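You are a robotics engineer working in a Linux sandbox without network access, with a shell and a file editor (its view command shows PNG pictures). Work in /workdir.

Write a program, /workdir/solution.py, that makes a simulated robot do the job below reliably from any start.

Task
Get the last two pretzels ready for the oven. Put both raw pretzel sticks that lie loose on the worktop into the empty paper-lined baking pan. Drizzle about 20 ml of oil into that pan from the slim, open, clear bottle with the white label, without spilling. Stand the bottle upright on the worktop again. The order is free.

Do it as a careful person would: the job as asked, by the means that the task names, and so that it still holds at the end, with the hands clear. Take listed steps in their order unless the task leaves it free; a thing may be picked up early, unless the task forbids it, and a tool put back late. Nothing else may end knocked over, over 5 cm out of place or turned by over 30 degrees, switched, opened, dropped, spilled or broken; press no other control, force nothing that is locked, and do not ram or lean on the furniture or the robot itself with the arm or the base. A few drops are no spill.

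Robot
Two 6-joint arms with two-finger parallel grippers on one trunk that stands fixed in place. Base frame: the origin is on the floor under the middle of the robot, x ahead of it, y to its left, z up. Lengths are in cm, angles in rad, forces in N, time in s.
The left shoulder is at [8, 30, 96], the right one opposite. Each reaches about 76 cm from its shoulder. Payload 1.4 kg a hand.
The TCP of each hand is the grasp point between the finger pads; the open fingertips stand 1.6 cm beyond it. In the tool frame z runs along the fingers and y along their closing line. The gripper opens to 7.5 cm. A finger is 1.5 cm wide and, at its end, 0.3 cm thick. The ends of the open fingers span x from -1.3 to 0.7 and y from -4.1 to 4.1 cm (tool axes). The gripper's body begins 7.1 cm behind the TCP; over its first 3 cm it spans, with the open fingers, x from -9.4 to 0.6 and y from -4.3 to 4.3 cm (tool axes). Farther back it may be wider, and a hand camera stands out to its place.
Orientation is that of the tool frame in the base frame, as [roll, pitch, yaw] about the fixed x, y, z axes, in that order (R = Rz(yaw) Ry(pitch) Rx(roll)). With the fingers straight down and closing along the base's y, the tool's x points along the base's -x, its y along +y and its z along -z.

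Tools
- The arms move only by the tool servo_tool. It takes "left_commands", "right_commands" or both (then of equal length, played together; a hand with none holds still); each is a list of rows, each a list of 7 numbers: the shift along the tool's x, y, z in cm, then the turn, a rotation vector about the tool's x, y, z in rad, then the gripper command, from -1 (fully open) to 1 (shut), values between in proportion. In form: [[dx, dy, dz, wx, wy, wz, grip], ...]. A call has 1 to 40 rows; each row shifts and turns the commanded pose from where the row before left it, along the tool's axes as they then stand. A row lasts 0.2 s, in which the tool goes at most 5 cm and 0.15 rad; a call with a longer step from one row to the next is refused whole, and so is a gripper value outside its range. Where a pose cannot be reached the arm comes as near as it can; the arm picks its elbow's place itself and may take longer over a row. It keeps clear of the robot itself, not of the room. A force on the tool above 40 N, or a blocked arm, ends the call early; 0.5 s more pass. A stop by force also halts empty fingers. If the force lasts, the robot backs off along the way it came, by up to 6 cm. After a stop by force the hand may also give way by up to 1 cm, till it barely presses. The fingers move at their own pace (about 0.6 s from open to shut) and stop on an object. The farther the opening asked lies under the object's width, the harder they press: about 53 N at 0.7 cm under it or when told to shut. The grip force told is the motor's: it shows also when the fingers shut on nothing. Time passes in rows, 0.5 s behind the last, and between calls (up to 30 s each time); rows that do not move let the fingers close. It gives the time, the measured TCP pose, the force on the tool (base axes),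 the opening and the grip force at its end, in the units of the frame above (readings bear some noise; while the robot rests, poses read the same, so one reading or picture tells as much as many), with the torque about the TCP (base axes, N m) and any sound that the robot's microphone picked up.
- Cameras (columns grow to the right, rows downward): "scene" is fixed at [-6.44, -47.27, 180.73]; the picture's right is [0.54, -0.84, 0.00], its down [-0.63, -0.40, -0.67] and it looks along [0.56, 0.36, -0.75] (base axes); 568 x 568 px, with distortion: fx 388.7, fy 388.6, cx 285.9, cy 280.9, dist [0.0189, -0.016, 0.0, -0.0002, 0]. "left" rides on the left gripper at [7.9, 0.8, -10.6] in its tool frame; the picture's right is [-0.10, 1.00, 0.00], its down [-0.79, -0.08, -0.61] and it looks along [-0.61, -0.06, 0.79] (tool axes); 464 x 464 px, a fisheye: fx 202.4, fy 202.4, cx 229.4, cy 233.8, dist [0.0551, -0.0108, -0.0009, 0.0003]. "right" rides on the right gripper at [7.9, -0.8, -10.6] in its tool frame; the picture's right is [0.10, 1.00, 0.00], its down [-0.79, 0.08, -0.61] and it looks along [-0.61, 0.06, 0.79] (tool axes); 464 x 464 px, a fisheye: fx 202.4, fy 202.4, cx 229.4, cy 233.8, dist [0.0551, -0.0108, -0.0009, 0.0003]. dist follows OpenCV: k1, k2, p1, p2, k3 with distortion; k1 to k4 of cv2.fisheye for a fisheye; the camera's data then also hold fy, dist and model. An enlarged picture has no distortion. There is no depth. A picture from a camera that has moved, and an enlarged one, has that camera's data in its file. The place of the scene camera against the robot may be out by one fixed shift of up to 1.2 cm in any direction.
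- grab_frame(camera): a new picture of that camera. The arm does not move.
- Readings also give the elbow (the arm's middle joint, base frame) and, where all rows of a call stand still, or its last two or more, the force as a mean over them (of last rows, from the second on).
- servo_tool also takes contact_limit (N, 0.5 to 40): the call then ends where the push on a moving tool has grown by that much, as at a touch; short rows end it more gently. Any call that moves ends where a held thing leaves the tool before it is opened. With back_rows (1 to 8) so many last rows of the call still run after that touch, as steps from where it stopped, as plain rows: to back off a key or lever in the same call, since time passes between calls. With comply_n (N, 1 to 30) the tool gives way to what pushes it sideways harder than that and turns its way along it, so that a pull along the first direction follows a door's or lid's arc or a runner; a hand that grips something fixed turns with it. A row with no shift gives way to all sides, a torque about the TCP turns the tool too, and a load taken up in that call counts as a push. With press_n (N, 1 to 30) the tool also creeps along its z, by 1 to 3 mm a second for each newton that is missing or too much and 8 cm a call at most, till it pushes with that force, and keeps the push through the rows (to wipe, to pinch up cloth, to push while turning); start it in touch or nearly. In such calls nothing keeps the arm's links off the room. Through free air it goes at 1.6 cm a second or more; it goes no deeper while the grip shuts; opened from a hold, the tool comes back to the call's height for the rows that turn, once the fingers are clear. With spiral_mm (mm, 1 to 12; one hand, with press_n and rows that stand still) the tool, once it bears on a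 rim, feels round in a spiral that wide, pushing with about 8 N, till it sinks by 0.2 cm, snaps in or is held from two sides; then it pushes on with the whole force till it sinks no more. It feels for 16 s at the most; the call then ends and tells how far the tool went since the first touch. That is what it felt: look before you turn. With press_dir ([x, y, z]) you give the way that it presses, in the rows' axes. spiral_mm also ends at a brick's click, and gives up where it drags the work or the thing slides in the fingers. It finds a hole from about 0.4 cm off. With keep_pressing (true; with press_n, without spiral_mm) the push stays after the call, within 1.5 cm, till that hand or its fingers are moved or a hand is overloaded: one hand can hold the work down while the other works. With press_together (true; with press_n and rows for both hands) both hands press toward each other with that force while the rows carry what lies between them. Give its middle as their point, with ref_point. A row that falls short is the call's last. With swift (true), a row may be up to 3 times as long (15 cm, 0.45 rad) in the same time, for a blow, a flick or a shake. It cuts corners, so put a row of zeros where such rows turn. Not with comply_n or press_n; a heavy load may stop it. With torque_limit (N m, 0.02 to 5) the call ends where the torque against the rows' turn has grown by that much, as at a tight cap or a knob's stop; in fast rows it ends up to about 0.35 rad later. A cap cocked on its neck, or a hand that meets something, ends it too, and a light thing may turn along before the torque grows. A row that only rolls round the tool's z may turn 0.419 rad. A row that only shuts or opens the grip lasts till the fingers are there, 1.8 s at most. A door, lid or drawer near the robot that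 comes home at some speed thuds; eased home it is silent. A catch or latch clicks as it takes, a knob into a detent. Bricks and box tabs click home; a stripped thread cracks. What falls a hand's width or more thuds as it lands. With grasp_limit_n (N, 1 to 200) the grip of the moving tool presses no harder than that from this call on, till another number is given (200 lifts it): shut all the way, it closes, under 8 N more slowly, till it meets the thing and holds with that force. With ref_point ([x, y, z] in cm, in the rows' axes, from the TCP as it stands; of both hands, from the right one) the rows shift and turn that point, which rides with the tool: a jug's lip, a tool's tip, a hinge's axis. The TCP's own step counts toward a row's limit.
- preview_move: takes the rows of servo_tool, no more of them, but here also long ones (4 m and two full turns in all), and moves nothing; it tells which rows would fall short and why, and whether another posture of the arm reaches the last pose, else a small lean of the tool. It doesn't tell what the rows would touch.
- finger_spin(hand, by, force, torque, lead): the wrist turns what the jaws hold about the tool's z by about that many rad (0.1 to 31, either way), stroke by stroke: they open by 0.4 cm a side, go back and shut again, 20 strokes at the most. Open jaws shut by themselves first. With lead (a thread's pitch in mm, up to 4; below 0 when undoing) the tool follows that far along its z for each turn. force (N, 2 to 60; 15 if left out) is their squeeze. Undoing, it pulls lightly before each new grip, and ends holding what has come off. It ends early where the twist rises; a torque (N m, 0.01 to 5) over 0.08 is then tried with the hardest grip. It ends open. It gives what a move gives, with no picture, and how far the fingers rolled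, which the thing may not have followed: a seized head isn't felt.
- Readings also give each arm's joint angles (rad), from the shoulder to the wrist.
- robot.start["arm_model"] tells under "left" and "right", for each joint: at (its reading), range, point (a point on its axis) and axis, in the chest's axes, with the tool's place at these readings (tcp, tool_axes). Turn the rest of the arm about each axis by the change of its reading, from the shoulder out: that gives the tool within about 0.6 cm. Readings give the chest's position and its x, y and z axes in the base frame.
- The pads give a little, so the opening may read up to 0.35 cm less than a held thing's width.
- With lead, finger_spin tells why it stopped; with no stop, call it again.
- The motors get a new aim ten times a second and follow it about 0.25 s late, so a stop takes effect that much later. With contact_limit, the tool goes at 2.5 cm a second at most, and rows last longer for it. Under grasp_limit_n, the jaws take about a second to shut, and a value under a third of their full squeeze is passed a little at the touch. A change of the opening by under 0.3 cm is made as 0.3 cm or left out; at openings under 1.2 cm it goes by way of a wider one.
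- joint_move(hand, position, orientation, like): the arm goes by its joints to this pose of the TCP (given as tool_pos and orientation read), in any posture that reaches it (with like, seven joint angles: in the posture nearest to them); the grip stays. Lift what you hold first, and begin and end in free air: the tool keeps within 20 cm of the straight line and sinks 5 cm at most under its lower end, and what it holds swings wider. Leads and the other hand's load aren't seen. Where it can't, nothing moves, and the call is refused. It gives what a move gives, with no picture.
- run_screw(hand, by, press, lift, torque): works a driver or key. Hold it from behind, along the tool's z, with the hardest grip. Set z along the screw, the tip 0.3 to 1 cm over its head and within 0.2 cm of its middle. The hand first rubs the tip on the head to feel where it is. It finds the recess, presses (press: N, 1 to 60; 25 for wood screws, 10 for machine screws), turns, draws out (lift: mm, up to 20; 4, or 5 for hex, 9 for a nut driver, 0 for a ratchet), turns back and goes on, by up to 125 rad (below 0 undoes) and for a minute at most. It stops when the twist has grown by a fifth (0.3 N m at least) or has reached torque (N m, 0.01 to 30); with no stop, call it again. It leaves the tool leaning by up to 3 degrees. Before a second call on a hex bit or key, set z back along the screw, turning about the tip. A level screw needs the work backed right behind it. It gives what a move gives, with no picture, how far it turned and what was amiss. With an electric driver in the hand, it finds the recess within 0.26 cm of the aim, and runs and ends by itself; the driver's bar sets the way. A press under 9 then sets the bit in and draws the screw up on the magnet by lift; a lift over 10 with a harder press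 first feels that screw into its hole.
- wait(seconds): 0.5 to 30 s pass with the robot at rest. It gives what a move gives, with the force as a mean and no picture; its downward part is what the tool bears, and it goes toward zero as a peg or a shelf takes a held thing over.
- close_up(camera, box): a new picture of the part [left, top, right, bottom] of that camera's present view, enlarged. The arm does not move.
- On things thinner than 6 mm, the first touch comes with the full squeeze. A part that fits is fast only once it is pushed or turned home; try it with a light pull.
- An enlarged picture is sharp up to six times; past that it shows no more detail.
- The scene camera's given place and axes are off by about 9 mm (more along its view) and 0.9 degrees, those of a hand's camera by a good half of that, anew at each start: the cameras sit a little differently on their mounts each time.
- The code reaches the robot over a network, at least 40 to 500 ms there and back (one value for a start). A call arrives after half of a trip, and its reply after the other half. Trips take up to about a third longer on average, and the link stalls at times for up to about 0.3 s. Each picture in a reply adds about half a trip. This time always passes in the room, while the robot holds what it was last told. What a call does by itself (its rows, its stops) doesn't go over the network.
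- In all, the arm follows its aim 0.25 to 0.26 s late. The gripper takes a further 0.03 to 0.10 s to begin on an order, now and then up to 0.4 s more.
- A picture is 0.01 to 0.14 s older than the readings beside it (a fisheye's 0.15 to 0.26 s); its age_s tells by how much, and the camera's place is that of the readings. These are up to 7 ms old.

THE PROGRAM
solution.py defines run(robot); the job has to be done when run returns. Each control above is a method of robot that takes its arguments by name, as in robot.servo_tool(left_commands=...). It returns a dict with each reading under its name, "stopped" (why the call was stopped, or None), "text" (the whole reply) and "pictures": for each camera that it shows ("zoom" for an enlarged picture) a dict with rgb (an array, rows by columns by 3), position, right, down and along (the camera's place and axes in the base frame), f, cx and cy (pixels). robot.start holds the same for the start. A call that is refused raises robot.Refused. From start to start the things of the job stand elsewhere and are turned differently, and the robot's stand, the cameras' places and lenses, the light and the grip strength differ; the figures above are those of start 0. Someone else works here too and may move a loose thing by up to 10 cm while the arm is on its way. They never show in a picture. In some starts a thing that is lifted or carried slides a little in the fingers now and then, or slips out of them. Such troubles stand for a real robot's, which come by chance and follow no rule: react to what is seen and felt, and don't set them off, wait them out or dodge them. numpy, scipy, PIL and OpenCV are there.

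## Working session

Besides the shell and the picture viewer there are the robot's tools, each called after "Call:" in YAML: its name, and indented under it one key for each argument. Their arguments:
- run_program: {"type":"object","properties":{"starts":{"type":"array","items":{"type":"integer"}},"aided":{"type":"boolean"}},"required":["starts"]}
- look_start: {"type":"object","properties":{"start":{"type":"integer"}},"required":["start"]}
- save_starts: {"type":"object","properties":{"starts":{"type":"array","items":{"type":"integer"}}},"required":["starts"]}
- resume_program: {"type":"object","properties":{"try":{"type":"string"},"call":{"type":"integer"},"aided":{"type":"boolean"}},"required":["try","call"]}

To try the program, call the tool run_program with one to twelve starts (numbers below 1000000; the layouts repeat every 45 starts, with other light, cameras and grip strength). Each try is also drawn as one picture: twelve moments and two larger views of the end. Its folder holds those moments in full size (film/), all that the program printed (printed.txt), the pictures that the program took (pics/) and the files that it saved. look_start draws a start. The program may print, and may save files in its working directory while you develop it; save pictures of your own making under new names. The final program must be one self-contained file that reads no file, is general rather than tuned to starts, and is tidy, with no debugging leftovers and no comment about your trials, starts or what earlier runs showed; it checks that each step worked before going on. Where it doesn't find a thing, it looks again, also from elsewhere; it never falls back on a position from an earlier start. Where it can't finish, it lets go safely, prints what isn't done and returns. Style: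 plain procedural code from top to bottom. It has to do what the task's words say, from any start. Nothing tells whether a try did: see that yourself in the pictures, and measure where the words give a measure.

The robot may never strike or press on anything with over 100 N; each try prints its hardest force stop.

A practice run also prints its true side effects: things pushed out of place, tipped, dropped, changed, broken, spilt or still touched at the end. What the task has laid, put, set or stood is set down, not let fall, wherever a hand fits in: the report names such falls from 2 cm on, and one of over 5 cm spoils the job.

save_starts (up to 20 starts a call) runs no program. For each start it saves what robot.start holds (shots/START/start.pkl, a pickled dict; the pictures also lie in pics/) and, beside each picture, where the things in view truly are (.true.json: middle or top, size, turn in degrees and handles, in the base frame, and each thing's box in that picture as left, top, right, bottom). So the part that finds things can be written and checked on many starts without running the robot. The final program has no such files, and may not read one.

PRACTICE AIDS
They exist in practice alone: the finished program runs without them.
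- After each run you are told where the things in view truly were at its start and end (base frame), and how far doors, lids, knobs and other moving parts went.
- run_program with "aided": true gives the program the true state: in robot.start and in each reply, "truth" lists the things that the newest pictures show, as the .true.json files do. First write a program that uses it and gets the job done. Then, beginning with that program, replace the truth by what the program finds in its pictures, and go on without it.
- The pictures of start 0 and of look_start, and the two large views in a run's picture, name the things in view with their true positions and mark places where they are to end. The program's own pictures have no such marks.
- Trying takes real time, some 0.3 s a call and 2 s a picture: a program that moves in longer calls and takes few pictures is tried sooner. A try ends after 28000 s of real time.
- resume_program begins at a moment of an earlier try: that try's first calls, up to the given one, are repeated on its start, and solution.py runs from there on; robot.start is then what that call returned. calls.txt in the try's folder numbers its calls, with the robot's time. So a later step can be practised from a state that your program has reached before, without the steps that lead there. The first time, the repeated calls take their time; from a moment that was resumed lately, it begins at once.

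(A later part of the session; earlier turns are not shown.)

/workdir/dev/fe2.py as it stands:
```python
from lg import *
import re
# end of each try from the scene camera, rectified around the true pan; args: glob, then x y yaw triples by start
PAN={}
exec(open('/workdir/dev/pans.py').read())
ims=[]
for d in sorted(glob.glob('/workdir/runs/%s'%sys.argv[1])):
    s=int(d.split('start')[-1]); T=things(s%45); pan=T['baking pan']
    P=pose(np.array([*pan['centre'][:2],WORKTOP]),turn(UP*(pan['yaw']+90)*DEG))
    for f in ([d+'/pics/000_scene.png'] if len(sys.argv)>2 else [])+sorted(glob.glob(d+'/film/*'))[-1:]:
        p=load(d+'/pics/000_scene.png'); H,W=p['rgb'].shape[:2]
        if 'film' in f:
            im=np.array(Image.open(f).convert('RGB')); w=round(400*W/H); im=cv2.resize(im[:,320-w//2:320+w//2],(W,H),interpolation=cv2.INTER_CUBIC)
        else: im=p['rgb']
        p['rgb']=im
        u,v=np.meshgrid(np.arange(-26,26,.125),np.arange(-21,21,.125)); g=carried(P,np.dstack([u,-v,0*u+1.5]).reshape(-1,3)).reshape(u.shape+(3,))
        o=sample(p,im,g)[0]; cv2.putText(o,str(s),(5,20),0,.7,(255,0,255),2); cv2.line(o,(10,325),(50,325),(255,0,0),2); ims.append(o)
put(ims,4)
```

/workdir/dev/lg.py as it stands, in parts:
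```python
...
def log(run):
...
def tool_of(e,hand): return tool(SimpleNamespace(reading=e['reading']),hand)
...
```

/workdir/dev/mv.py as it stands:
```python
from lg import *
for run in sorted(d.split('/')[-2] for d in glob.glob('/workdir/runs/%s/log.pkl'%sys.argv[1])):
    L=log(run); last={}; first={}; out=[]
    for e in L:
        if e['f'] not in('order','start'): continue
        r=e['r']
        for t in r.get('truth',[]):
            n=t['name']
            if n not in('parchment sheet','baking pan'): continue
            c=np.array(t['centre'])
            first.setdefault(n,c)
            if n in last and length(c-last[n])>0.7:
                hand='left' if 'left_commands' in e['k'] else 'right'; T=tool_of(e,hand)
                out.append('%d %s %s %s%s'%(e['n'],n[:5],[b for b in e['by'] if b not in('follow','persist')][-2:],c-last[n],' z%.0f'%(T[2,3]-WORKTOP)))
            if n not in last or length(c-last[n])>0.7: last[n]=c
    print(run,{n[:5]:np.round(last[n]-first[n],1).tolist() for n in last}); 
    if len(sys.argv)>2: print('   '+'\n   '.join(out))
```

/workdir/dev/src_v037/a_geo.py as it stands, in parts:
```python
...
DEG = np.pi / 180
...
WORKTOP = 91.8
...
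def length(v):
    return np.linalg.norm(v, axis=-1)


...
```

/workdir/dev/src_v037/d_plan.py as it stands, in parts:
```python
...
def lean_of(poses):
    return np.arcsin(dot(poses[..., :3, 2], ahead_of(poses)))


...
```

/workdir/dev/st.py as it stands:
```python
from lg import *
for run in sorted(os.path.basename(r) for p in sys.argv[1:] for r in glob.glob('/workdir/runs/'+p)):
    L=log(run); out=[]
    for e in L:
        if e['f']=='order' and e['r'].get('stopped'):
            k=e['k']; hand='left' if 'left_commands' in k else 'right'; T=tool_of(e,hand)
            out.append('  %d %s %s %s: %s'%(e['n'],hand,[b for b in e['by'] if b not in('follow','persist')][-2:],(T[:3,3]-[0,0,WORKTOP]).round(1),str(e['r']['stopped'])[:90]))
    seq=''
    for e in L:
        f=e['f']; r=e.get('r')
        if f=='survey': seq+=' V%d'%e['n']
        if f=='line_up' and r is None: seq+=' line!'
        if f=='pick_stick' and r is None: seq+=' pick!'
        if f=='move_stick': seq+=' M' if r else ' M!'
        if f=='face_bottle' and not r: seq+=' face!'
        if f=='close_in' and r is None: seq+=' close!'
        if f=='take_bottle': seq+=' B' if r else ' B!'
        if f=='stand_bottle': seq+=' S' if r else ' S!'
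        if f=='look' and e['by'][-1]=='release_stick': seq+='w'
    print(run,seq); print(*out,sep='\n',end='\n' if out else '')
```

Call:
run_program:
  starts: [108,120,141,164,180,231,254,321,77,81,83,86]
  aided: true

```text
start 108: the program ran to its end; ended at 128 s after 73 calls; force stops 0; side effects: none; picture: runs/038_start108/film.png
truly, at the start (base frame, cm): pretzel stick middle [49.2, 5.9, 92.8]; baking pan middle [61.0, -23.0, 92.7], turned -90.0 degrees; pretzel stick middle [58.7, 3.7, 92.9]; oil bottle middle [45.9, -48.6, 102.1], turned 176.0 degrees; parchment sheet middle [61.6, -22.4, 92.7], its own corners [[41.3, -9.1, 94.0], [41.5, -35.8, 93.9], [81.7, -35.9, 94.0], [81.7, -9.1, 94.6]], 99% lying open; gap cover strip middle [65.1, 20.2, 91.2], turned -90.0 degrees; cutlery drawer middle [62.5, -52.2, 77.0], slid to 0.0 (shut 0.0, open 40.0); utensil drawer middle [62.4, -4.4, 77.0], slid to 0.0 (shut 0.0, open 40.0); oven door middle [39.9, 59.6, 57.2], turned to -0.0 degrees (shut 0.0, open 88.0); oil bottle cap middle [57.0, -65.0, 92.5], turned -90.0 degrees
truly, at the end (base frame, cm): pretzel stick middle [59.1, -19.2, 93.3]; baking pan middle [61.0, -23.0, 92.7], turned -90.0 degrees; pretzel stick middle [50.5, -33.4, 93.5]; oil bottle middle [45.9, -48.6, 102.1], turned 176.0 degrees; worktop top [74.0, -74.0, 91.8], turned -90.0 degrees; parchment sheet middle [58.5, -22.9, 93.1], its own corners [[42.3, -8.0, 96.0], [42.0, -34.5, 99.6], [77.6, -37.5, 93.8], [79.3, -10.8, 93.5]], 89% lying open
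truly, parts that move: cutlery drawer slides from 0 (shut) to 400 (open) mm: 0 at the start, 0 to 0 on the way, 0 at the end; utensil drawer slides from 0 (shut) to 400 (open) mm: 0 at the start, 0 to 0 on the way, 0 at the end; oven door turns from 0 (shut) to 88 (open) degrees: -0 at the start, -0 to -0 on the way, -0 at the end; corn starch box flap turns from 0 (shut) to 170 (open) degrees: 100 at the start, 100 to 100 on the way, 100 at the end; baking soda box flap turns from 0 (shut) to 170 (open) degrees: 84 at the start, 84 to 84 on the way, 84 at the end; right front burner knob turns from 0 (shut) to 290 (open) degrees: 0 at the start, 0 to 0 on the way, 0 at the end
Sticks laid in the pan: 2. Oil poured: 20.0 ml.
real 357 s

start 120: the program ran to its end; ended at 117 s after 71 calls; force stops 0; side effects: none; picture: runs/038_start120/film.png
truly, at the start (base frame, cm): pretzel stick middle [49.2, 5.9, 92.8]; baking pan middle [55.5, -24.9, 92.7], turned 90.0 degrees; pretzel stick middle [58.7, 3.7, 92.9]; oil bottle middle [47.6, -49.6, 102.1], turned -139.0 degrees; worktop top [74.0, -74.0, 91.8], turned -90.0 degrees; gap cover strip middle [65.1, 20.2, 91.2], turned -90.0 degrees; parchment sheet middle [54.9, -25.5, 92.7], its own corners [[75.2, -38.8, 93.9], [75.0, -12.1, 93.9], [34.9, -12.0, 94.0], [34.7, -38.7, 94.6]], 99% lying open; oil bottle cap middle [57.0, -65.0, 92.5], turned -90.0 degrees
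truly, at the end (base frame, cm): pretzel stick middle [60.1, -33.1, 93.3]; baking pan middle [55.5, -24.9, 92.7], turned 90.0 degrees; pretzel stick middle [51.8, -20.0, 93.5]; oil bottle middle [47.6, -49.6, 102.1], turned -139.0 degrees; worktop top [74.0, -74.0, 91.8], turned -90.0 degrees; parchment sheet middle [54.7, -24.7, 93.1], its own corners [[72.5, -40.6, 95.1], [76.0, -14.5, 95.0], [36.8, -8.8, 95.5], [35.9, -35.5, 96.6]], 94% lying open; hood light switch middle [58.6, 39.1, 151.4], turned to 10.0 degrees (shut -10.0, open 10.0)
truly, parts that move: utensil drawer slides from 0 (shut) to 400 (open) mm: 0 at the start, 0 to 0 on the way, 0 at the end; baking soda box flap turns from 0 (shut) to 170 (open) degrees: 84 at the start, 84 to 84 on the way, 84 at the end; right front burner knob turns from 0 (shut) to 290 (open) degrees: 0 at the start, 0 to 0 on the way, 0 at the end; corn starch box flap turns from 0 (shut) to 170 (open) degrees: 100 at the start, 100 to 100 on the way, 100 at the end; cutlery drawer slides from 0 (shut) to 400 (open) mm: 0 at the start, 0 to 0 on the way, 0 at the end; hood light switch turns from -10 (shut) to 10 (open) degrees: 10 at the start, 10 to 10 on the way, 10 at the end
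Sticks laid in the pan: 2. Oil poured: 20.0 ml.
real 358 s

start 141: the program ran to its end; ended at 134 s after 67 calls; force stops 0; side effects: none; picture: runs/038_start141/film.png
truly, at the start (base frame, cm): pretzel stick middle [49.2, 15.9, 92.8]; baking pan middle [61.0, -13.0, 92.7], turned -90.0 degrees; pretzel stick middle [58.7, 13.7, 92.9]; oil bottle middle [44.9, -33.0, 102.1], turned -19.0 degrees; worktop top [74.0, -64.0, 91.8], turned -90.0 degrees; parchment sheet middle [61.6, -12.4, 92.7], its own corners [[41.3, 0.9, 94.0], [41.5, -25.8, 93.9], [81.7, -25.9, 94.0], [81.7, 0.9, 94.6]], 99% lying open; gap cover strip middle [65.1, 30.2, 91.2], turned -90.0 degrees; cutlery drawer middle [62.5, -42.2, 77.0], slid to 0.0 (shut 0.0, open 40.0); oil bottle cap middle [57.0, -55.0, 92.5], turned -90.0 degrees; utensil drawer middle [62.4, 5.6, 77.0], slid to 0.0 (shut 0.0, open 40.0)
truly, at the end (base frame, cm): pretzel stick middle [61.1, -18.5, 93.5]; baking pan middle [61.0, -13.0, 92.7], turned -90.0 degrees; pretzel stick middle [57.7, -4.9, 93.4]; oil bottle middle [44.9, -33.0, 102.1], turned -19.0 degrees; worktop top [74.0, -64.0, 91.8], turned -90.0 degrees
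truly, parts that move: cutlery drawer slides from 0 (shut) to 400 (open) mm: 0 at the start, 0 to 0 on the way, 0 at the end; utensil drawer slides from 0 (shut) to 400 (open) mm: 0 at the start, 0 to 0 on the way, 0 at the end; corn starch box flap turns from 0 (shut) to 170 (open) degrees: 100 at the start, 100 to 100 on the way, 100 at the end; baking soda box flap turns from 0 (shut) to 170 (open) degrees: 84 at the start, 84 to 84 on the way, 84 at the end
Sticks laid in the pan: 2. Oil poured: 20.0 ml.
real 394 s

start 164: the program ran to its end; ended at 130 s after 69 calls; force stops 0; side effects: none; picture: runs/038_start164/film.png
truly, at the start (base frame, cm): pretzel stick middle [49.2, 15.9, 92.8]; baking pan middle [61.0, -13.0, 92.7], turned -90.0 degrees; pretzel stick middle [58.7, 13.7, 92.9]; oil bottle middle [49.2, -35.0, 102.1], turned -23.0 degrees; worktop top [74.0, -64.0, 91.8], turned -90.0 degrees; gap cover strip middle [65.1, 30.2, 91.2], turned -90.0 degrees; parchment sheet middle [61.6, -12.4, 92.7], its own corners [[41.3, 0.9, 94.0], [41.5, -25.8, 93.9], [81.7, -25.9, 94.0], [81.7, 0.9, 94.6]], 99% lying open; cutlery drawer middle [62.5, -42.2, 77.0], slid to 0.0 (shut 0.0, open 40.0); oil bottle cap middle [57.0, -55.0, 92.5], turned -90.0 degrees; utensil drawer middle [62.4, 5.6, 77.0], slid to 0.0 (shut 0.0, open 40.0)
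truly, at the end (base frame, cm): pretzel stick middle [62.3, -17.8, 93.6]; baking pan middle [61.0, -13.0, 92.7], turned -90.0 degrees; pretzel stick middle [49.6, -14.4, 93.6]; oil bottle middle [49.2, -35.0, 102.1], turned -23.0 degrees; worktop top [74.0, -64.0, 91.8], turned -90.0 degrees
truly, parts that move: cutlery drawer slides from 0 (shut) to 400 (open) mm: 0 at the start, 0 to 0 on the way, 0 at the end; utensil drawer slides from 0 (shut) to 400 (open) mm: 0 at the start, 0 to 0 on the way, 0 at the end; corn starch box flap turns from 0 (shut) to 170 (open) degrees: 100 at the start, 100 to 100 on the way, 100 at the end; baking soda box flap turns from 0 (shut) to 170 (open) degrees: 84 at the start, 84 to 84 on the way, 84 at the end; right front burner knob turns from 0 (shut) to 290 (open) degrees: 0 at the start, 0 to 0 on the way, 0 at the end
Sticks laid in the pan: 2. Oil poured: 20.0 ml.
real 418 s

start 180: the program ran to its end; ended at 138 s after 70 calls; force stops 0; side effects: none; picture: runs/038_start180/film.png
truly, at the start (base frame, cm): pretzel stick middle [49.2, 5.9, 92.8]; baking pan middle [58.0, -24.7, 92.7], turned 0.0 degrees; pretzel stick middle [58.7, 3.7, 92.9]; oil bottle middle [56.6, -57.0, 102.1], turned 109.0 degrees; parchment sheet middle [57.4, -24.1, 92.7], its own corners [[44.1, -44.4, 94.0], [70.9, -44.1, 93.9], [70.8, -4.0, 94.0], [44.0, -4.0, 94.6]], 99% lying open; gap cover strip middle [65.1, 20.2, 91.2], turned -90.0 degrees; cutlery drawer middle [62.5, -52.2, 77.0], slid to 0.0 (shut 0.0, open 40.0); utensil drawer middle [62.4, -4.4, 77.0], slid to 0.0 (shut 0.0, open 40.0); oil bottle cap middle [57.0, -65.0, 92.5], turned -90.0 degrees; oven door middle [39.9, 59.6, 57.2],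 turned to -0.0 degrees (shut 0.0, open 88.0)
truly, at the end (base frame, cm): pretzel stick middle [58.9, -19.5, 93.5]; baking pan middle [58.0, -24.7, 92.7], turned 0.0 degrees; pretzel stick middle [59.9, -36.4, 93.5]; oil bottle middle [56.6, -57.0, 102.1], turned 109.0 degrees; worktop top [74.0, -74.0, 91.8], turned -90.0 degrees; parchment sheet middle [57.8, -22.6, 92.8], its own corners [[46.2, -43.8, 93.8], [72.8, -41.6, 93.9], [69.5, -1.6, 94.9], [42.8, -3.4, 94.5]], 100% lying open
truly, parts that move: cutlery drawer slides from 0 (shut) to 400 (open) mm: 0 at the start, 0 to 0 on the way, 0 at the end; utensil drawer slides from 0 (shut) to 400 (open) mm: 0 at the start, 0 to 0 on the way, 0 at the end; oven door turns from 0 (shut) to 88 (open) degrees: -0 at the start, -0 to -0 on the way, -0 at the end; corn starch box flap turns from 0 (shut) to 170 (open) degrees: 100 at the start, 100 to 100 on the way, 100 at the end; baking soda box flap turns from 0 (shut) to 170 (open) degrees: 84 at the start, 84 to 84 on the way, 84 at the end; right front burner knob turns from 0 (shut) to 290 (open) degrees: 0 at the start, 0 to 0 on the way, 0 at the end
Sticks laid in the pan: 2. Oil poured: 20.0 ml.
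real 414 s

start 231: the program ran to its end; ended at 112 s after 68 calls; force stops 0; side effects: none; picture: runs/038_start231/film.png
truly, at the start (base frame, cm): pretzel stick middle [49.2, 15.9, 92.8]; baking pan middle [61.0, -13.0, 92.7], turned -90.0 degrees; pretzel stick middle [58.7, 13.7, 92.9]; oil bottle middle [44.9, -33.0, 102.1], turned -19.0 degrees; worktop top [74.0, -64.0, 91.8], turned -90.0 degrees; parchment sheet middle [61.6, -12.4, 92.7], its own corners [[41.3, 0.9, 94.0], [41.5, -25.8, 93.9], [81.7, -25.9, 94.0], [81.7, 0.9, 94.6]], 99% lying open; gap cover strip middle [65.1, 30.2, 91.2], turned -90.0 degrees; cutlery drawer middle [62.5, -42.2, 77.0], slid to 0.0 (shut 0.0, open 40.0); oil bottle cap middle [57.0, -55.0, 92.5], turned -90.0 degrees; utensil drawer middle [62.4, 5.6, 77.0], slid to 0.0 (shut 0.0, open 40.0)
truly, at the end (base frame, cm): pretzel stick middle [59.4, -18.6, 93.5]; baking pan middle [61.0, -13.0, 92.7], turned -90.0 degrees; pretzel stick middle [56.5, -6.3, 93.8]; oil bottle middle [44.9, -33.0, 102.1], turned -19.0 degrees; worktop top [74.0, -64.0, 91.8], turned -90.0 degrees
truly, parts that move: cutlery drawer slides from 0 (shut) to 400 (open) mm: 0 at the start, 0 to 0 on the way, 0 at the end; utensil drawer slides from 0 (shut) to 400 (open) mm: 0 at the start, 0 to 0 on the way, 0 at the end; corn starch box flap turns from 0 (shut) to 170 (open) degrees: 100 at the start, 100 to 100 on the way, 100 at the end; baking soda box flap turns from 0 (shut) to 170 (open) degrees: 84 at the start, 84 to 84 on the way, 84 at the end
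Sticks laid in the pan: 2. Oil poured: 20.0 ml.
real 358 s

start 254: the program ran to its end; ended at 135 s after 68 calls; force stops 0; side effects: none; picture: runs/038_start254/film.png
truly, at the start (base frame, cm): pretzel stick middle [49.2, 15.9, 92.8]; baking pan middle [61.0, -13.0, 92.7], turned -90.0 degrees; pretzel stick middle [58.7, 13.7, 92.9]; oil bottle middle [49.2, -35.0, 102.1], turned -23.0 degrees; worktop top [74.0, -64.0, 91.8], turned -90.0 degrees; gap cover strip middle [65.1, 30.2, 91.2], turned -90.0 degrees; parchment sheet middle [61.6, -12.4, 92.7], its own corners [[41.3, 0.9, 94.0], [41.5, -25.8, 93.9], [81.7, -25.9, 94.0], [81.7, 0.9, 94.6]], 99% lying open; cutlery drawer middle [62.5, -42.2, 77.0], slid to 0.0 (shut 0.0, open 40.0); oil bottle cap middle [57.0, -55.0, 92.5], turned -90.0 degrees; utensil drawer middle [62.4, 5.6, 77.0], slid to 0.0 (shut 0.0, open 40.0)
truly, at the end (base frame, cm): pretzel stick middle [63.7, -17.8, 93.6]; baking pan middle [61.0, -13.0, 92.7], turned -90.0 degrees; pretzel stick middle [56.7, -5.4, 93.6]; oil bottle middle [49.2, -35.0, 102.1], turned -23.0 degrees; worktop top [74.0, -64.0, 91.8], turned -90.0 degrees
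truly, parts that move: cutlery drawer slides from 0 (shut) to 400 (open) mm: 0 at the start, 0 to 0 on the way, 0 at the end; utensil drawer slides from 0 (shut) to 400 (open) mm: 0 at the start, 0 to 0 on the way, 0 at the end; corn starch box flap turns from 0 (shut) to 170 (open) degrees: 100 at the start, 100 to 100 on the way, 100 at the end; baking soda box flap turns from 0 (shut) to 170 (open) degrees: 84 at the start, 84 to 84 on the way, 84 at the end; right front burner knob turns from 0 (shut) to 290 (open) degrees: 0 at the start, 0 to 0 on the way, 0 at the end
Sticks laid in the pan: 2. Oil poured: 20.0 ml.
real 363 s

start 321: the program ran to its end; ended at 127 s after 67 calls; force stops 0; side effects: none; picture: runs/038_start321/film.png
truly, at the start (base frame, cm): pretzel stick middle [49.2, 15.9, 92.8]; baking pan middle [61.0, -13.0, 92.7], turned -90.0 degrees; pretzel stick middle [58.7, 13.7, 92.9]; oil bottle middle [44.9, -33.0, 102.1], turned -19.0 degrees; worktop top [74.0, -64.0, 91.8], turned -90.0 degrees; parchment sheet middle [61.6, -12.4, 92.7], its own corners [[41.3, 0.9, 94.0], [41.5, -25.8, 93.9], [81.7, -25.9, 94.0], [81.7, 0.9, 94.6]], 99% lying open; gap cover strip middle [65.1, 30.2, 91.2], turned -90.0 degrees; cutlery drawer middle [62.5, -42.2, 77.0], slid to 0.0 (shut 0.0, open 40.0); utensil drawer middle [62.4, 5.6, 77.0], slid to 0.0 (shut 0.0, open 40.0); oil bottle cap middle [57.0, -55.0, 92.5], turned -90.0 degrees
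truly, at the end (base frame, cm): pretzel stick middle [60.4, -17.0, 93.6]; baking pan middle [61.0, -13.0, 92.7], turned -90.0 degrees; pretzel stick middle [57.3, -4.3, 93.6]; oil bottle middle [44.9, -33.0, 102.1], turned -19.0 degrees; worktop top [74.0, -64.0, 91.8], turned -90.0 degrees
truly, parts that move: cutlery drawer slides from 0 (shut) to 400 (open) mm: 0 at the start, 0 to 0 on the way, 0 at the end; utensil drawer slides from 0 (shut) to 400 (open) mm: 0 at the start, 0 to 0 on the way, 0 at the end; corn starch box flap turns from 0 (shut) to 170 (open) degrees: 100 at the start, 100 to 100 on the way, 100 at the end; baking soda box flap turns from 0 (shut) to 170 (open) degrees: 84 at the start, 84 to 84 on the way, 84 at the end
Sticks laid in the pan: 2. Oil poured: 20.0 ml.
real 422 s

start 77: the program ran to its end; ended at 118 s after 71 calls; force stops 0; side effects: none; picture: runs/038_start77/film.png
truly, at the start (base frame, cm): pretzel stick middle [44.2, 10.9, 92.8]; baking pan middle [51.6, -16.9, 92.7], turned 99.0 degrees; pretzel stick middle [53.7, 8.7, 92.9]; oil bottle middle [53.0, -49.4, 102.1], turned 126.0 degrees; worktop top [69.0, -69.0, 91.8], turned -90.0 degrees; gap cover strip middle [60.1, 25.2, 91.2], turned -90.0 degrees; parchment sheet middle [51.1, -17.6, 92.7], its own corners [[73.3, -27.4, 94.0], [68.7, -1.1, 93.9], [29.1, -7.6, 94.0], [33.4, -34.0, 94.6]], 100% lying open; cutlery drawer middle [57.5, -47.2, 77.0], slid to 0.0 (shut 0.0, open 40.0)
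truly, at the end (base frame, cm): pretzel stick middle [52.4, -12.8, 93.4]; baking pan middle [51.6, -16.9, 92.7], turned 99.0 degrees; pretzel stick middle [55.0, -24.5, 94.0]; oil bottle middle [53.0, -49.4, 102.1], turned 126.0 degrees; worktop top [69.0, -69.0, 91.8], turned -90.0 degrees; parchment sheet middle [51.7, -17.4, 92.7], its own corners [[73.7, -27.4, 94.2], [69.3, -1.0, 94.2], [29.7, -7.3, 93.9], [33.9, -33.8, 94.3]], 100% lying open; gap cover strip middle [60.1, 25.2, 91.2], turned -90.0 degrees; hood light switch middle [53.6, 44.1, 151.4], turned to 10.0 degrees (shut -10.0, open 10.0)
truly, parts that move: cutlery drawer slides from 0 (shut) to 400 (open) mm: 0 at the start, 0 to 0 on the way, 0 at the end; hood light switch turns from -10 (shut) to 10 (open) degrees: 10 at the start, 10 to 10 on the way, 10 at the end; utensil drawer slides from 0 (shut) to 400 (open) mm: 0 at the start, 0 to 0 on the way, 0 at the end; corn starch box flap turns from 0 (shut) to 170 (open) degrees: 100 at the start, 100 to 100 on the way, 100 at the end; baking soda box flap turns from 0 (shut) to 170 (open) degrees: 84 at the start, 84 to 84 on the way, 84 at the end
Sticks laid in the pan: 2. Oil poured: 20.0 ml.
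real 389 s

start 81: the program ran to its end; ended at 108 s after 70 calls; force stops 0; side effects: none; picture: runs/038_start81/film.png
truly, at the start (base frame, cm): pretzel stick middle [44.2, 20.9, 92.8]; baking pan middle [50.6, -13.9, 92.7], turned -89.0 degrees; pretzel stick middle [53.7, 18.7, 92.9]; oil bottle middle [54.7, -39.9, 102.1], turned -102.0 degrees; worktop top [69.0, -59.0, 91.8], turned -90.0 degrees; oil bottle cap middle [52.0, -50.0, 92.5], turned -90.0 degrees; cutlery drawer middle [57.5, -37.2, 77.0], slid to 0.0 (shut 0.0, open 40.0); gap cover strip middle [60.1, 35.2, 91.2], turned -90.0 degrees; parchment sheet middle [51.2, -13.4, 92.7], its own corners [[30.4, -0.7, 93.9], [31.6, -27.4, 93.9], [71.7, -26.2, 94.1], [71.0, 0.6, 94.5]], 100% lying open; utensil drawer middle [57.4, 10.6, 77.0], slid to 0.0 (shut 0.0, open 40.0); pastry brush middle [65.0, -52.0, 92.4], turned -86.0 degrees; ramekin middle [71.0, -35.0, 94.1], turned -90.0 degrees
truly, at the end (base frame, cm): pretzel stick middle [49.8, -14.2, 93.4]; baking pan middle [50.6, -13.9, 92.7], turned -89.0 degrees; pretzel stick middle [40.0, -16.1, 93.5]; oil bottle middle [54.7, -39.9, 102.1], turned -102.0 degrees; worktop top [69.0, -59.0, 91.8], turned -90.0 degrees; parchment sheet middle [50.4, -15.5, 93.0], its own corners [[31.1, -0.7, 93.8], [30.1, -27.3, 95.4], [69.5, -30.3, 94.4], [70.8, -3.5, 94.9]], 98% lying open; oil bottle cap middle [52.0, -50.0, 92.5], turned -90.0 degrees; gap cover strip middle [60.1, 35.2, 91.2], turned -90.0 degrees
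truly, parts that move: cutlery drawer slides from 0 (shut) to 400 (open) mm: 0 at the start, 0 to 0 on the way, 0 at the end; utensil drawer slides from 0 (shut) to 400 (open) mm: 0 at the start, 0 to 0 on the way, 0 at the end; corn starch box flap turns from 0 (shut) to 170 (open) degrees: 100 at the start, 100 to 100 on the way, 100 at the end; baking soda box flap turns from 0 (shut) to 170 (open) degrees: 84 at the start, 84 to 84 on the way, 84 at the end; right front burner knob turns from 0 (shut) to 290 (open) degrees: 0 at the start, 0 to 0 on the way, 0 at the end
Sticks laid in the pan: 2. Oil poured: 20.0 ml.
real 331 s

start 83: the program ran to its end; ended at 144 s after 70 calls; force stops 0; side effects: none; picture: runs/038_start83/film.png
truly, at the start (base frame, cm): pretzel stick middle [39.2, 25.9, 92.8]; baking pan middle [47.1, -2.2, 92.7], turned -83.0 degrees; pretzel stick middle [48.7, 23.7, 92.9]; oil bottle middle [47.3, -33.8, 102.1], turned 156.0 degrees; worktop top [64.0, -54.0, 91.8], turned -90.0 degrees; oil bottle cap middle [47.0, -45.0, 92.5], turned -90.0 degrees; gap cover strip middle [55.1, 40.2, 91.2], turned -90.0 degrees; utensil drawer middle [52.4, 15.6, 77.0], slid to 0.0 (shut 0.0, open 40.0); parchment sheet middle [47.6, -1.6, 92.7], its own corners [[25.7, 9.0, 94.1], [29.5, -17.4, 93.9], [69.2, -12.3, 94.0], [65.9, 14.2, 94.6]], 100% lying open; pastry brush middle [60.0, -47.0, 92.4], turned -86.0 degrees; cutlery drawer middle [52.5, -32.2, 77.0], slid to 0.0 (shut 0.0, open 40.0)
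truly, at the end (base frame, cm): pretzel stick middle [34.4, -5.2, 93.3]; baking pan middle [47.1, -2.2, 92.7], turned -83.0 degrees; pretzel stick middle [50.5, -3.6, 93.8]; oil bottle middle [47.3, -33.8, 102.1], turned 156.0 degrees; worktop top [64.0, -54.0, 91.8], turned -90.0 degrees; oil bottle cap middle [47.0, -45.0, 92.5], turned -90.0 degrees; gap cover strip middle [55.1, 40.2, 91.2], turned -90.0 degrees; parchment sheet middle [45.8, -2.4, 92.8], its own corners [[25.2, 8.5, 95.5], [28.0, -18.1, 95.1], [67.5, -13.2, 93.7], [64.2, 13.4, 93.8]], 98% lying open
truly, parts that move: utensil drawer slides from 0 (shut) to 400 (open) mm: 0 at the start, 0 to 0 on the way, 0 at the end; cutlery drawer slides from 0 (shut) to 400 (open) mm: 0 at the start, 0 to 0 on the way, 0 at the end; baking soda box flap turns from 0 (shut) to 170 (open) degrees: 84 at the start, 84 to 84 on the way, 84 at the end; corn starch box flap turns from 0 (shut) to 170 (open) degrees: 100 at the start, 100 to 100 on the way, 100 at the end
Sticks laid in the pan: 2. Oil poured: 20.0 ml.
real 377 s

start 86: the program ran to its end; ended at 111 s after 66 calls; force stops 0; side effects: none; picture: runs/038_start86/film.png
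truly, at the start (base frame, cm): pretzel stick middle [39.2, 25.9, 92.8]; baking pan middle [51.0, -3.0, 92.7], turned -90.0 degrees; pretzel stick middle [48.7, 23.7, 92.9]; oil bottle middle [51.2, -30.7, 102.1], turned 5.0 degrees; oil bottle cap middle [47.0, -45.0, 92.5], turned -90.0 degrees; gap cover strip middle [55.1, 40.2, 91.2], turned -90.0 degrees; utensil drawer middle [52.4, 15.6, 77.0], slid to 0.0 (shut 0.0, open 40.0); pastry brush middle [60.0, -47.0, 92.4], turned -86.0 degrees; parchment sheet middle [51.6, -2.4, 92.7], its own corners [[31.3, 10.9, 94.0], [31.5, -15.8, 93.9], [71.7, -15.9, 94.0], [71.7, 10.9, 94.6]], 99% lying open; cutlery drawer middle [52.5, -32.2, 77.0], slid to 0.0 (shut 0.0, open 40.0)
truly, at the end (base frame, cm): pretzel stick middle [40.2, -5.1, 93.3]; baking pan middle [51.0, -3.0, 92.7], turned -90.0 degrees; pretzel stick middle [55.6, -4.0, 93.4]; oil bottle middle [51.2, -30.7, 102.1], turned 5.0 degrees; worktop top [64.0, -54.0, 91.8], turned -90.0 degrees; oil bottle cap middle [47.0, -45.0, 92.5], turned -90.0 degrees; gap cover strip middle [55.1, 40.2, 91.2], turned -90.0 degrees; parchment sheet middle [49.9, -2.2, 92.8], its own corners [[30.9, 11.2, 95.2], [30.0, -15.5, 94.7], [70.0, -15.6, 93.9], [70.2, 11.2, 94.1]], 98% lying open
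truly, parts that move: utensil drawer slides from 0 (shut) to 400 (open) mm: 0 at the start, 0 to 0 on the way, 0 at the end; cutlery drawer slides from 0 (shut) to 400 (open) mm: 0 at the start, 0 to 0 on the way, 0 at the end; corn starch box flap turns from 0 (shut) to 170 (open) degrees: 100 at the start, 100 to 100 on the way, 100 at the end; baking soda box flap turns from 0 (shut) to 170 (open) degrees: 84 at the start, 84 to 84 on the way, 84 at the end
Sticks laid in the pan: 2. Oil poured: 20.0 ml.
real 390 s
```

```bash
cd /workdir/dev; python3 mv.py '038*'; echo; python3 mv.py '037*'; python3 st.py '038*' 2>&1 | tail -40 | cut -c1-220
```

```text
038_start108 {'bakin': [0.0, 0.0, 0.0], 'parch': [-3.2, -0.5, 0.5]}
038_start120 {'bakin': [0.0, 0.0, 0.0], 'parch': [-0.2, 0.8, 0.3]}
038_start141 {'bakin': [0.0, 0.0, 0.0], 'parch': [-0.3, 1.7, 0.2]}
038_start164 {'bakin': [0.0, 0.0, 0.0], 'parch': [0.2, 2.6, 0.4]}
038_start180 {'bakin': [0.0, 0.0, 0.0], 'parch': [0.4, 1.6, 0.1]}
038_start231 {'bakin': [0.0, 0.0, 0.0], 'parch': [0.6, 2.9, 0.4]}
038_start254 {'bakin': [0.0, 0.0, 0.0], 'parch': [-0.3, 1.9, 0.2]}
038_start321 {'bakin': [0.0, 0.0, 0.0], 'parch': [-0.4, 1.8, 0.2]}
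038_start77 {'bakin': [0.0, 0.0, 0.0], 'parch': [0.0, 0.0, 0.0]}
038_start81 {'bakin': [0.0, 0.0, 0.0], 'parch': [-0.4, -1.8, 0.2]}
038_start83 {'bakin': [0.0, 0.0, 0.0], 'parch': [-1.4, -1.0, 0.1]}
038_start86 {'bakin': [0.0, 0.0, 0.0], 'parch': [-1.2, -0.1, 0.0]}

037_start108 {'bakin': [0.0, 0.0, 0.0], 'parch': [-3.0, -0.7, 0.2]}
037_start120 {'bakin': [0.0, 0.0, 0.0], 'parch': [-4.6, -0.4, 0.4]}
037_start141 {'bakin': [0.0, 0.0, 0.0], 'parch': [-0.2, 1.8, 0.2]}
037_start164 {'bakin': [0.0, 0.0, 0.0], 'parch': [1.5, -1.9, 0.3]}
037_start180 {'bakin': [0.0, 0.0, 0.0], 'parch': [-2.8, -0.2, 0.4]}
037_start231 {'bakin': [0.0, 0.0, 0.0], 'parch': [-0.8, -0.3, 0.0]}
037_start254 {'bakin': [0.0, 0.0, 0.0], 'parch': [0.7, 2.3, 0.3]}
037_start321 {'bakin': [0.0, 0.0, 0.0], 'parch': [-0.3, 2.7, 0.4]}
037_start77 {'bakin': [0.0, 0.0, 0.0], 'parch': [1.6, 1.3, 0.2]}
037_start81 {'bakin': [0.0, 0.0, 0.0], 'parch': [-0.6, -0.4, 0.0]}
037_start83 {'bakin': [0.0, 0.0, 0.0], 'parch': [-1.2, -0.4, 0.0]}
037_start86 {'bakin': [0.0, 0.0, 0.0], 'parch': [-1.1, 0.6, 0.1]}
038_start108  V5w M V37w M V72
  59 right ['put_down', 'glide'] [ 51.8 -30.8  10.4]: stopped in row 4 (right hand): the held thing left the tool; the commanded pose is now the
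038_start120  V5w M V37w M V70
038_start141  V5w M V35w M V66
038_start164  V5w M V38w M V68
038_start180  V5w M V37w M! V69
038_start231  V5w M V35w M V67
038_start254  V5w M V37w M V67
038_start321  V5w M V35w M V66
038_start77  V5w M V37w M V70
038_start81  V5w M V37w M V69
038_start83  V5w M V35w M V65 V69
038_start86  V5w M V35w M V65
```

```bash
cd /workdir/dev; python3 fe2.py '038*'; ls ../runs/038_start108 ../runs/038_start108/film
```

```text
../runs/038_start108:
calls.txt
film
film.png
log.pkl
pics
printed.txt
solution.py

../runs/038_start108/film:
00_0s.png
01_7s.png
02_19s.png
03_38s.png
04_51s.png
05_62s.png
06_69s.png
07_82s.png
08_92s.png
09_106s.png
10_119s.png
11_128s.png
```

View /tmp/m.png

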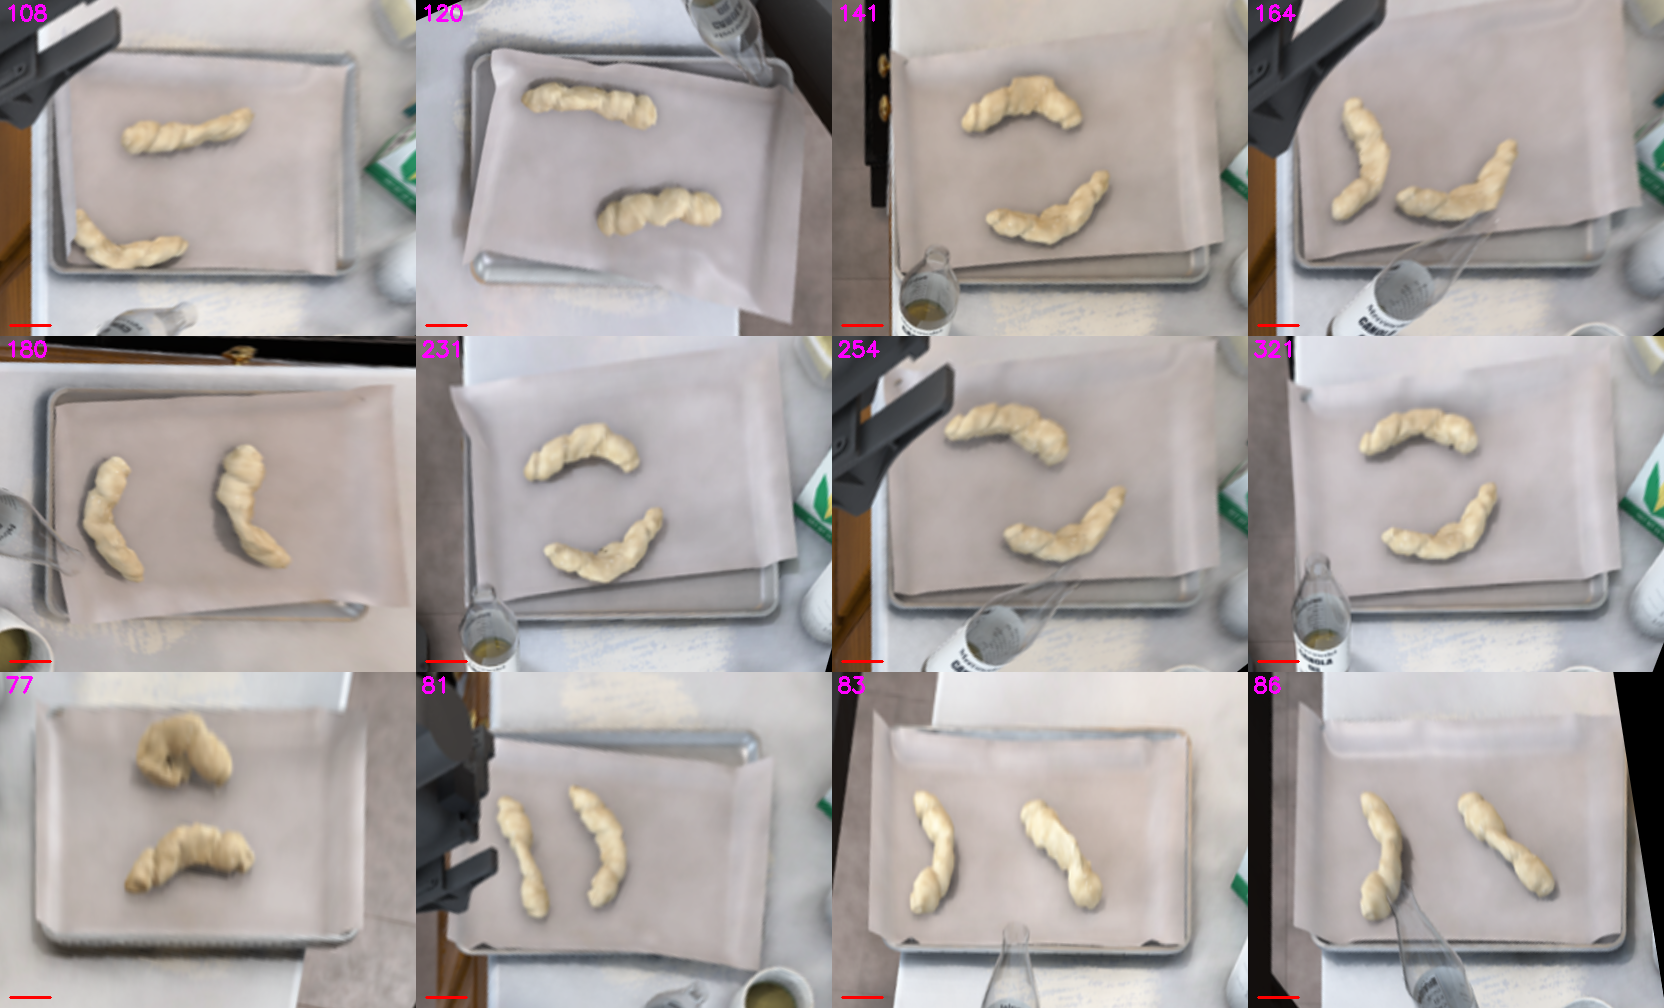

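```bash
cd /workdir/dev; cat lg.py | head -40; python3 - <<'E'
from lg import *
L=log('038_start108')
for e in L:
    if e['f']!='order' or not 44<=e['n']<=66: continue
    r=e['r']; k=e['k']
    hand='right'
    T=tool_of(e,hand)
    st=[np.round(np.array(t['centre'])-[0,0,WORKTOP],1).tolist() for t in r.get('truth',[]) if t['name']=='pretzel stick']
    print(e['n'],[b for b in e['by'] if b not in('follow','persist')][-2:],np.round(T[:3,3]-[0,0,WORKTOP],1),'op',r.get('right_opening'),st,(r.get('stopped') or '')[:40])
E
```

```text
import sys; sys.path.insert(0,'/workdir/dev')
from util import *
exec(parts('a','b','c','d','e','f','g','h'))
np.set_printoptions(precision=1,suppress=True,linewidth=200)
def log(run):
    L=pickle.load(open(glob.glob(f'/workdir/runs/{run}/log.pkl')[0],'rb'))
    files=sorted(f for f in glob.glob(f'/workdir/runs/{run}/pics/*.png') if not os.path.basename(f).startswith('000'))
    i=0; reading=L[0]['r']; truth=[]; pic=None; n=0; known={}
    for e in L:
        if e['f']=='order':
            n+=1; r=e['r']
            if 'left_tool_pos' in r: reading=r
            if r.get('pictures'): pic=files[i] if i<len(files) else None; i+=1; truth=r.get('truth',[])
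        e.update(reading=reading,truth=truth,file=pic,n=n,t=reading['time_s'])
        key=lambda p:(p['camera'],tuple(np.round(p['along'],5)),p['f'],p['cx'])
        if e['f']=='start': known[key(dict(e['r']['pictures']['scene'],camera='scene'))]=(f'/workdir/runs/{run}/pics/000_scene.png',e['r'].get('truth',[]))
        if e['f']=='look': known[key(e['r'])]=(pic,truth)
        for x in e['a']:
            if isinstance(x,dict) and 'camera' in x: e['file'],e['truth']=known[key(x)]; e['pic']=x
    return L
def pic_of(e):
    p=dict(e['r'] if e['f']=='look' else e['pic']); p['rgb']=load(e['file'])['rgb']; p['name']=e['file']; return p
def tr(e,name): return [t for t in e['truth'] if t['name']==name]
def tool_of(e,hand): return tool(SimpleNamespace(reading=e['reading']),hand)
def stick_angle(t):
    k=np.array(t['corners'])[:,:2]; return bearing(np.linalg.svd(k-k.mean(0))[2][0])
def num(e): return os.path.basename(e['file'])[:-4] if e['file'] else ''
44 ['line_up', 'travel'] [58.7  6.6 12.2] op 7.5 [[59.1, -19.2, 1.5], [58.7, 3.7, 1.1]] 
45 ['line_up', 'look'] [58.7  6.6 12.2] op None [[59.1, -19.2, 1.5], [58.7, 3.7, 1.1]] 
46 ['line_up', 'glide'] [53.8  7.3  9.3] op 5.39 [[59.1, -19.2, 1.5], [58.7, 3.7, 1.1]] 
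47 ['line_up', 'look'] [53.8  7.3  9.3] op None [[59.1, -19.2, 1.5], [58.7, 3.7, 1.1]] 
48 ['pick_stick', 'glide'] [55.7  7.3  7.3] op 5.39 [[59.1, -19.2, 1.5], [58.7, 3.7, 1.1]] 
49 ['feel_worktop', 'glide'] [56.7  7.1  5.6] op 5.39 [[59.1, -19.2, 1.5], [58.7, 3.7, 1.1]] 
50 ['feel_worktop', 'touch_down'] [57.9  7.   4.1] op 5.39 [[59.1, -19.2, 1.5], [58.7, 3.7, 1.1]] 
51 ['pick_stick', 'glide'] [57.7  6.3  4.2] op 5.39 [[59.1, -19.2, 1.5], [58.7, 3.7, 1.1]] 
52 ['feel_worktop', 'glide'] [57.4  3.9  3.6] op 3.38 [[59.1, -19.2, 1.5], [58.7, 3.7, 1.1]] 
53 ['feel_worktop', 'touch_down'] [57.9  3.5  3.4] op 3.41 [[59.1, -19.2, 1.5], [58.7, 3.7, 1.1]] 
54 ['move_stick', 'pick_stick'] [58.2  3.5  3.3] op 1.89 [[59.1, -19.2, 1.5], [58.9, 3.8, 1.1]] 
55 ['carry_stick', 'ferry'] [ 51.5 -30.6  17.8] op 1.08 [[59.1, -19.2, 1.5], [52.5, -30.2, 13.2]] 
56 ['check_pan', 'look'] [ 51.5 -30.6  17.8] op None [[59.1, -19.2, 1.5], [52.5, -30.2, 13.2]] 
57 ['check_pan', 'look'] [ 51.5 -30.6  17.8] op None [[59.1, -19.2, 1.5], [52.5, -30.2, 13.1]] 
58 ['check_pan', 'look'] [ 51.5 -30.6  17.8] op None [[59.1, -19.2, 1.5], [52.4, -30.3, 13.0]] 
59 ['put_down', 'glide'] [ 51.8 -30.8  10.4] op 0.93 [[59.1, -19.2, 1.5], [50.5, -33.0, 1.9]] stopped in row 4 (right hand): the held 
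60 ['put_down', 'glide'] [ 51.8 -30.7  10.4] op 0.93 [[59.1, -19.2, 1.5], [50.6, -33.1, 1.8]] 
61 ['move_stick', 'put_down'] [ 57.3 -30.6   3.9] op 0.93 [[59.1, -19.2, 1.5], [50.6, -33.2, 1.7]] 
62 ['release_stick', 'set_opening'] [ 57.3 -30.6   4. ] op 4.25 [[59.1, -19.2, 1.5], [50.5, -33.5, 1.7]] 
63 ['release_stick', 'glide'] [ 57.4 -30.6  10.4] op 4.25 [[59.1, -19.2, 1.5], [50.5, -33.4, 1.7]] 
64 ['put_down', 'release_stick'] [ 57.3 -30.6  10.3] op 0.0 [[59.1, -19.2, 1.5], [50.5, -33.4, 1.7]] 
65 ['put_down', 'release_stick'] [ 57.4 -30.7   9.9] op 7.47 [[59.1, -19.2, 1.5], [50.5, -33.4, 1.7]] 
66 ['release_stick', 'look'] [ 57.4 -30.7   9.9] op None [[59.1, -19.2, 1.5], [50.5, -33.4, 1.7]] 
```

```bash
cd /workdir/dev; python3 - <<'E'
from lg import *
for run in ['037_start108','038_start108','037_start120','038_start120','037_start180','038_start180','038_start77']:
  L=log(run); print(run)
  for e in L:
    if e['f']!='order': continue
    by=[b for b in e['by'] if b not in('follow','persist')][-2:]
    if not (by[-1] in('pick_stick','ferry','put_down') or by==['put_down','glide']): continue
    r=e['r']; k=e['k']
    hand='left' if 'left_commands' in k else 'right'
    T=tool_of(e,hand)
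    st=[np.array(t['centre'])-[0,0,WORKTOP] for t in r.get('truth',[]) if t['name']=='pretzel stick']
    st=min(st,key=lambda s:length(s[:2]-T[:2,3])) if st else None
    print('  ',e['n'],by[-1],np.round(T[:3,3]-[0,0,WORKTOP],1),'lean %.0f'%(lean_of(T)/DEG),'op',r.get(hand+'_opening'),st,(r.get('stopped') or '')[:20])
E
```

```text
037_start108
   23 pick_stick [48.9  8.7  2.9] lean 43 op 2.39 [49.4  5.9  1. ] 
   24 ferry [ 54.6 -20.   18. ] lean 61 op 1.64 [ 54.8 -20.   12.6] 
   26 glide [ 55.2 -20.   11.7] lean 66 op 1.64 [ 55.4 -20.2   6.8] 
   27 put_down [ 60.4 -18.8   3.9] lean 40 op 1.64 [ 57.9 -19.6   1.6] 
   55 pick_stick [58.2  4.6  3.2] lean 35 op 2.05 [58.9  3.6  1.1] 
   56 ferry [ 51.5 -30.7  18. ] lean 56 op 1.43 [ 52.4 -30.4  13.6] 
   60 glide [ 51.7 -30.8  10.5] lean 59 op 1.08 [ 52.8 -30.5   6. ] stopped in row 5 (ri
   61 glide [ 51.7 -30.7  10.5] lean 59 op 1.08 [ 52.7 -30.4   5.9] 
   62 put_down [ 57.7 -30.6   4.4] lean 36 op 1.08 [ 56.8 -30.4   1.7] 
038_start108
   22 pick_stick [49.   7.5  2.7] lean 42 op 2.39 [49.2  5.9  1. ] 
   23 ferry [ 54.8 -20.   18. ] lean 62 op 1.3 [ 56.  -19.6  13.2] 
   25 glide [ 55.2 -19.9  11.7] lean 66 op 1.3 [ 56.5 -19.6   7.2] 
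   26 put_down [ 60.6 -18.8   4. ] lean 41 op 1.3 [ 59.1 -19.1   1.6] 
   54 pick_stick [58.2  3.5  3.3] lean 35 op 1.89 [58.9  3.8  1.1] 
   55 ferry [ 51.5 -30.6  17.8] lean 56 op 1.08 [ 52.5 -30.2  13.2] 
   59 glide [ 51.8 -30.8  10.4] lean 59 op 0.93 [ 50.5 -33.    1.9] stopped in row 4 (ri
   60 glide [ 51.8 -30.7  10.4] lean 59 op 0.93 [ 50.6 -33.1   1.8] 
   61 put_down [ 57.3 -30.6   3.9] lean 35 op 0.93 [ 50.6 -33.2   1.7] 
037_start120
   26 pick_stick [58.8  6.3  3.1] lean 48 op 2.5 [59.   3.3  1.1] 
   27 ferry [ 46.2 -21.8  17.5] lean 60 op 1.52 [ 46.4 -21.8  11.1] 
   29 glide [ 46.9 -22.1  11.5] lean 66 op 1.51 [ 46.7 -22.    6. ] 
   30 put_down [ 52.4 -20.7   4.2] lean 41 op 1.2 [ 49.3 -21.5   1.7] 
   59 pick_stick [49.5  7.6  2.9] lean 42 op 2.5 [49.6  5.8  1. ] 
   60 ferry [ 50.2 -32.7  18.5] lean 62 op 1.39 [ 51.3 -32.3  13.8] 
   63 glide [ 50.8 -33.   11.8] lean 66 op 1.39 [ 52.1 -32.7   7.4] 
   64 put_down [ 56.7 -32.9   3.7] lean 40 op 1.39 [ 55.1 -32.5   1.5] 
038_start120
   22 pick_stick [59.2  3.7  3. ] lean 48 op 2.27 [59.1  3.6  1.1] 
   23 ferry [ 46.6 -22.2  17.6] lean 60 op 1.19 [ 47.5 -21.6  13.3] 
   25 glide [ 46.6 -22.6  10.6] lean 64 op 1.18 [ 47.8 -22.    6.2] 
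   26 put_down [ 52.9 -21.    4.8] lean 42 op 1.18 [ 52.7 -20.9   1.9] 
   55 pick_stick [49.7  7.5  2.9] lean 43 op 2.41 [49.5  5.9  1. ] 
   56 ferry [ 55.1 -33.   18.6] lean 63 op 1.32 [ 56.6 -32.5  14. ] 
   58 glide [ 55.5 -33.2  12.1] lean 66 op 1.3 [ 57.1 -32.7   7.7] 
   59 put_down [ 61.4 -33.6   3.9] lean 40 op 1.3 [ 60.1 -33.    1.7] 
037_start180
   22 pick_stick [49.3  8.2  2.8] lean 36 op 2.37 [49.4  5.9  1. ] 
   23 ferry [ 53.  -20.9  18.1] lean 57 op 1.64 [ 53.5 -20.6  13.2] 
   25 glide [ 54.  -20.9  11.5] lean 61 op 1.3 [ 54.6 -20.7   6.8] 
   26 put_down [ 58.7 -19.3   4. ] lean 35 op 1.28 [ 56.7 -20.    1.6] 
   54 pick_stick [58.6  4.4  3.2] lean 35 op 1.89 [58.9  3.5  1.1] 
   55 ferry [ 52.9 -33.   17.8] lean 56 op 1.49 [ 53.9 -32.6  13.6] 
   57 glide [ 53.2 -33.1  10.6] lean 59 op 1.18 [ 54.5 -32.6   6.2] 
   58 put_down [ 59.6 -33.1   5.3] lean 37 op 1.15 [ 59.1 -32.9   2.2] 
038_start180
   22 pick_stick [49.6  6.8  2.9] lean 36 op 2.39 [49.4  5.8  1. ] 
   23 ferry [ 53.3 -20.8  18. ] lean 57 op 1.64 [ 54.1 -20.1  14.2] 
   25 glide [ 53.5 -21.   10.7] lean 59 op 1.3 [ 54.5 -20.4   6.5] 
   26 put_down [ 59.4 -19.5   4.9] lean 37 op 1.3 [ 58.8 -19.4   2. ] 
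   54 pick_stick [58.6  3.9  3.4] lean 35 op 1.83 [59.   3.6  1.1] 
   55 ferry [ 53.  -32.9  18. ] lean 55 op 1.07 [ 54.1 -32.4  13.4] 
   57 glide [ 53.2 -33.1  10.7] lean 59 op 1.07 [ 54.6 -32.6   5.9] 
   58 put_down [ 59.6 -33.3   5.6] lean 38 op 1.07 [ 59.5 -32.7   2.3] 
038_start77
   22 pick_stick [44.5  9.9  1.5] lean 36 op 2.41 [44.2 10.9  1. ] 
   23 ferry [ 46.1 -15.4  17.9] lean 56 op 1.63 [ 46.4 -14.4  16.2] 
   25 glide [ 46.6 -15.6  10. ] lean 60 op 1.33 [ 47.  -14.6   8.3] 
   26 put_down [ 52.6 -13.5   3. ] lean 36 op 1.29 [ 52.5 -12.9   1.8] 
   54 pick_stick [54.2  7.5  1.4] lean 36 op 2.18 [53.9  8.8  1.1] 
   55 ferry [ 49.4 -25.6  17.4] lean 56 op 1.05 [ 49.1 -25.2  14.9] 
   57 glide [ 49.4 -26.2   9.3] lean 59 op 1.05 [ 49.2 -25.8   6.7] 
   58 put_down [ 56.6 -25.2   4.6] lean 40 op 1.05 [ 55.1 -25.2   2.4] 
   59 glide [ 56.3 -25.2   3.4] lean 37 op 1.05 [ 54.9 -25.1   1.8] 
```

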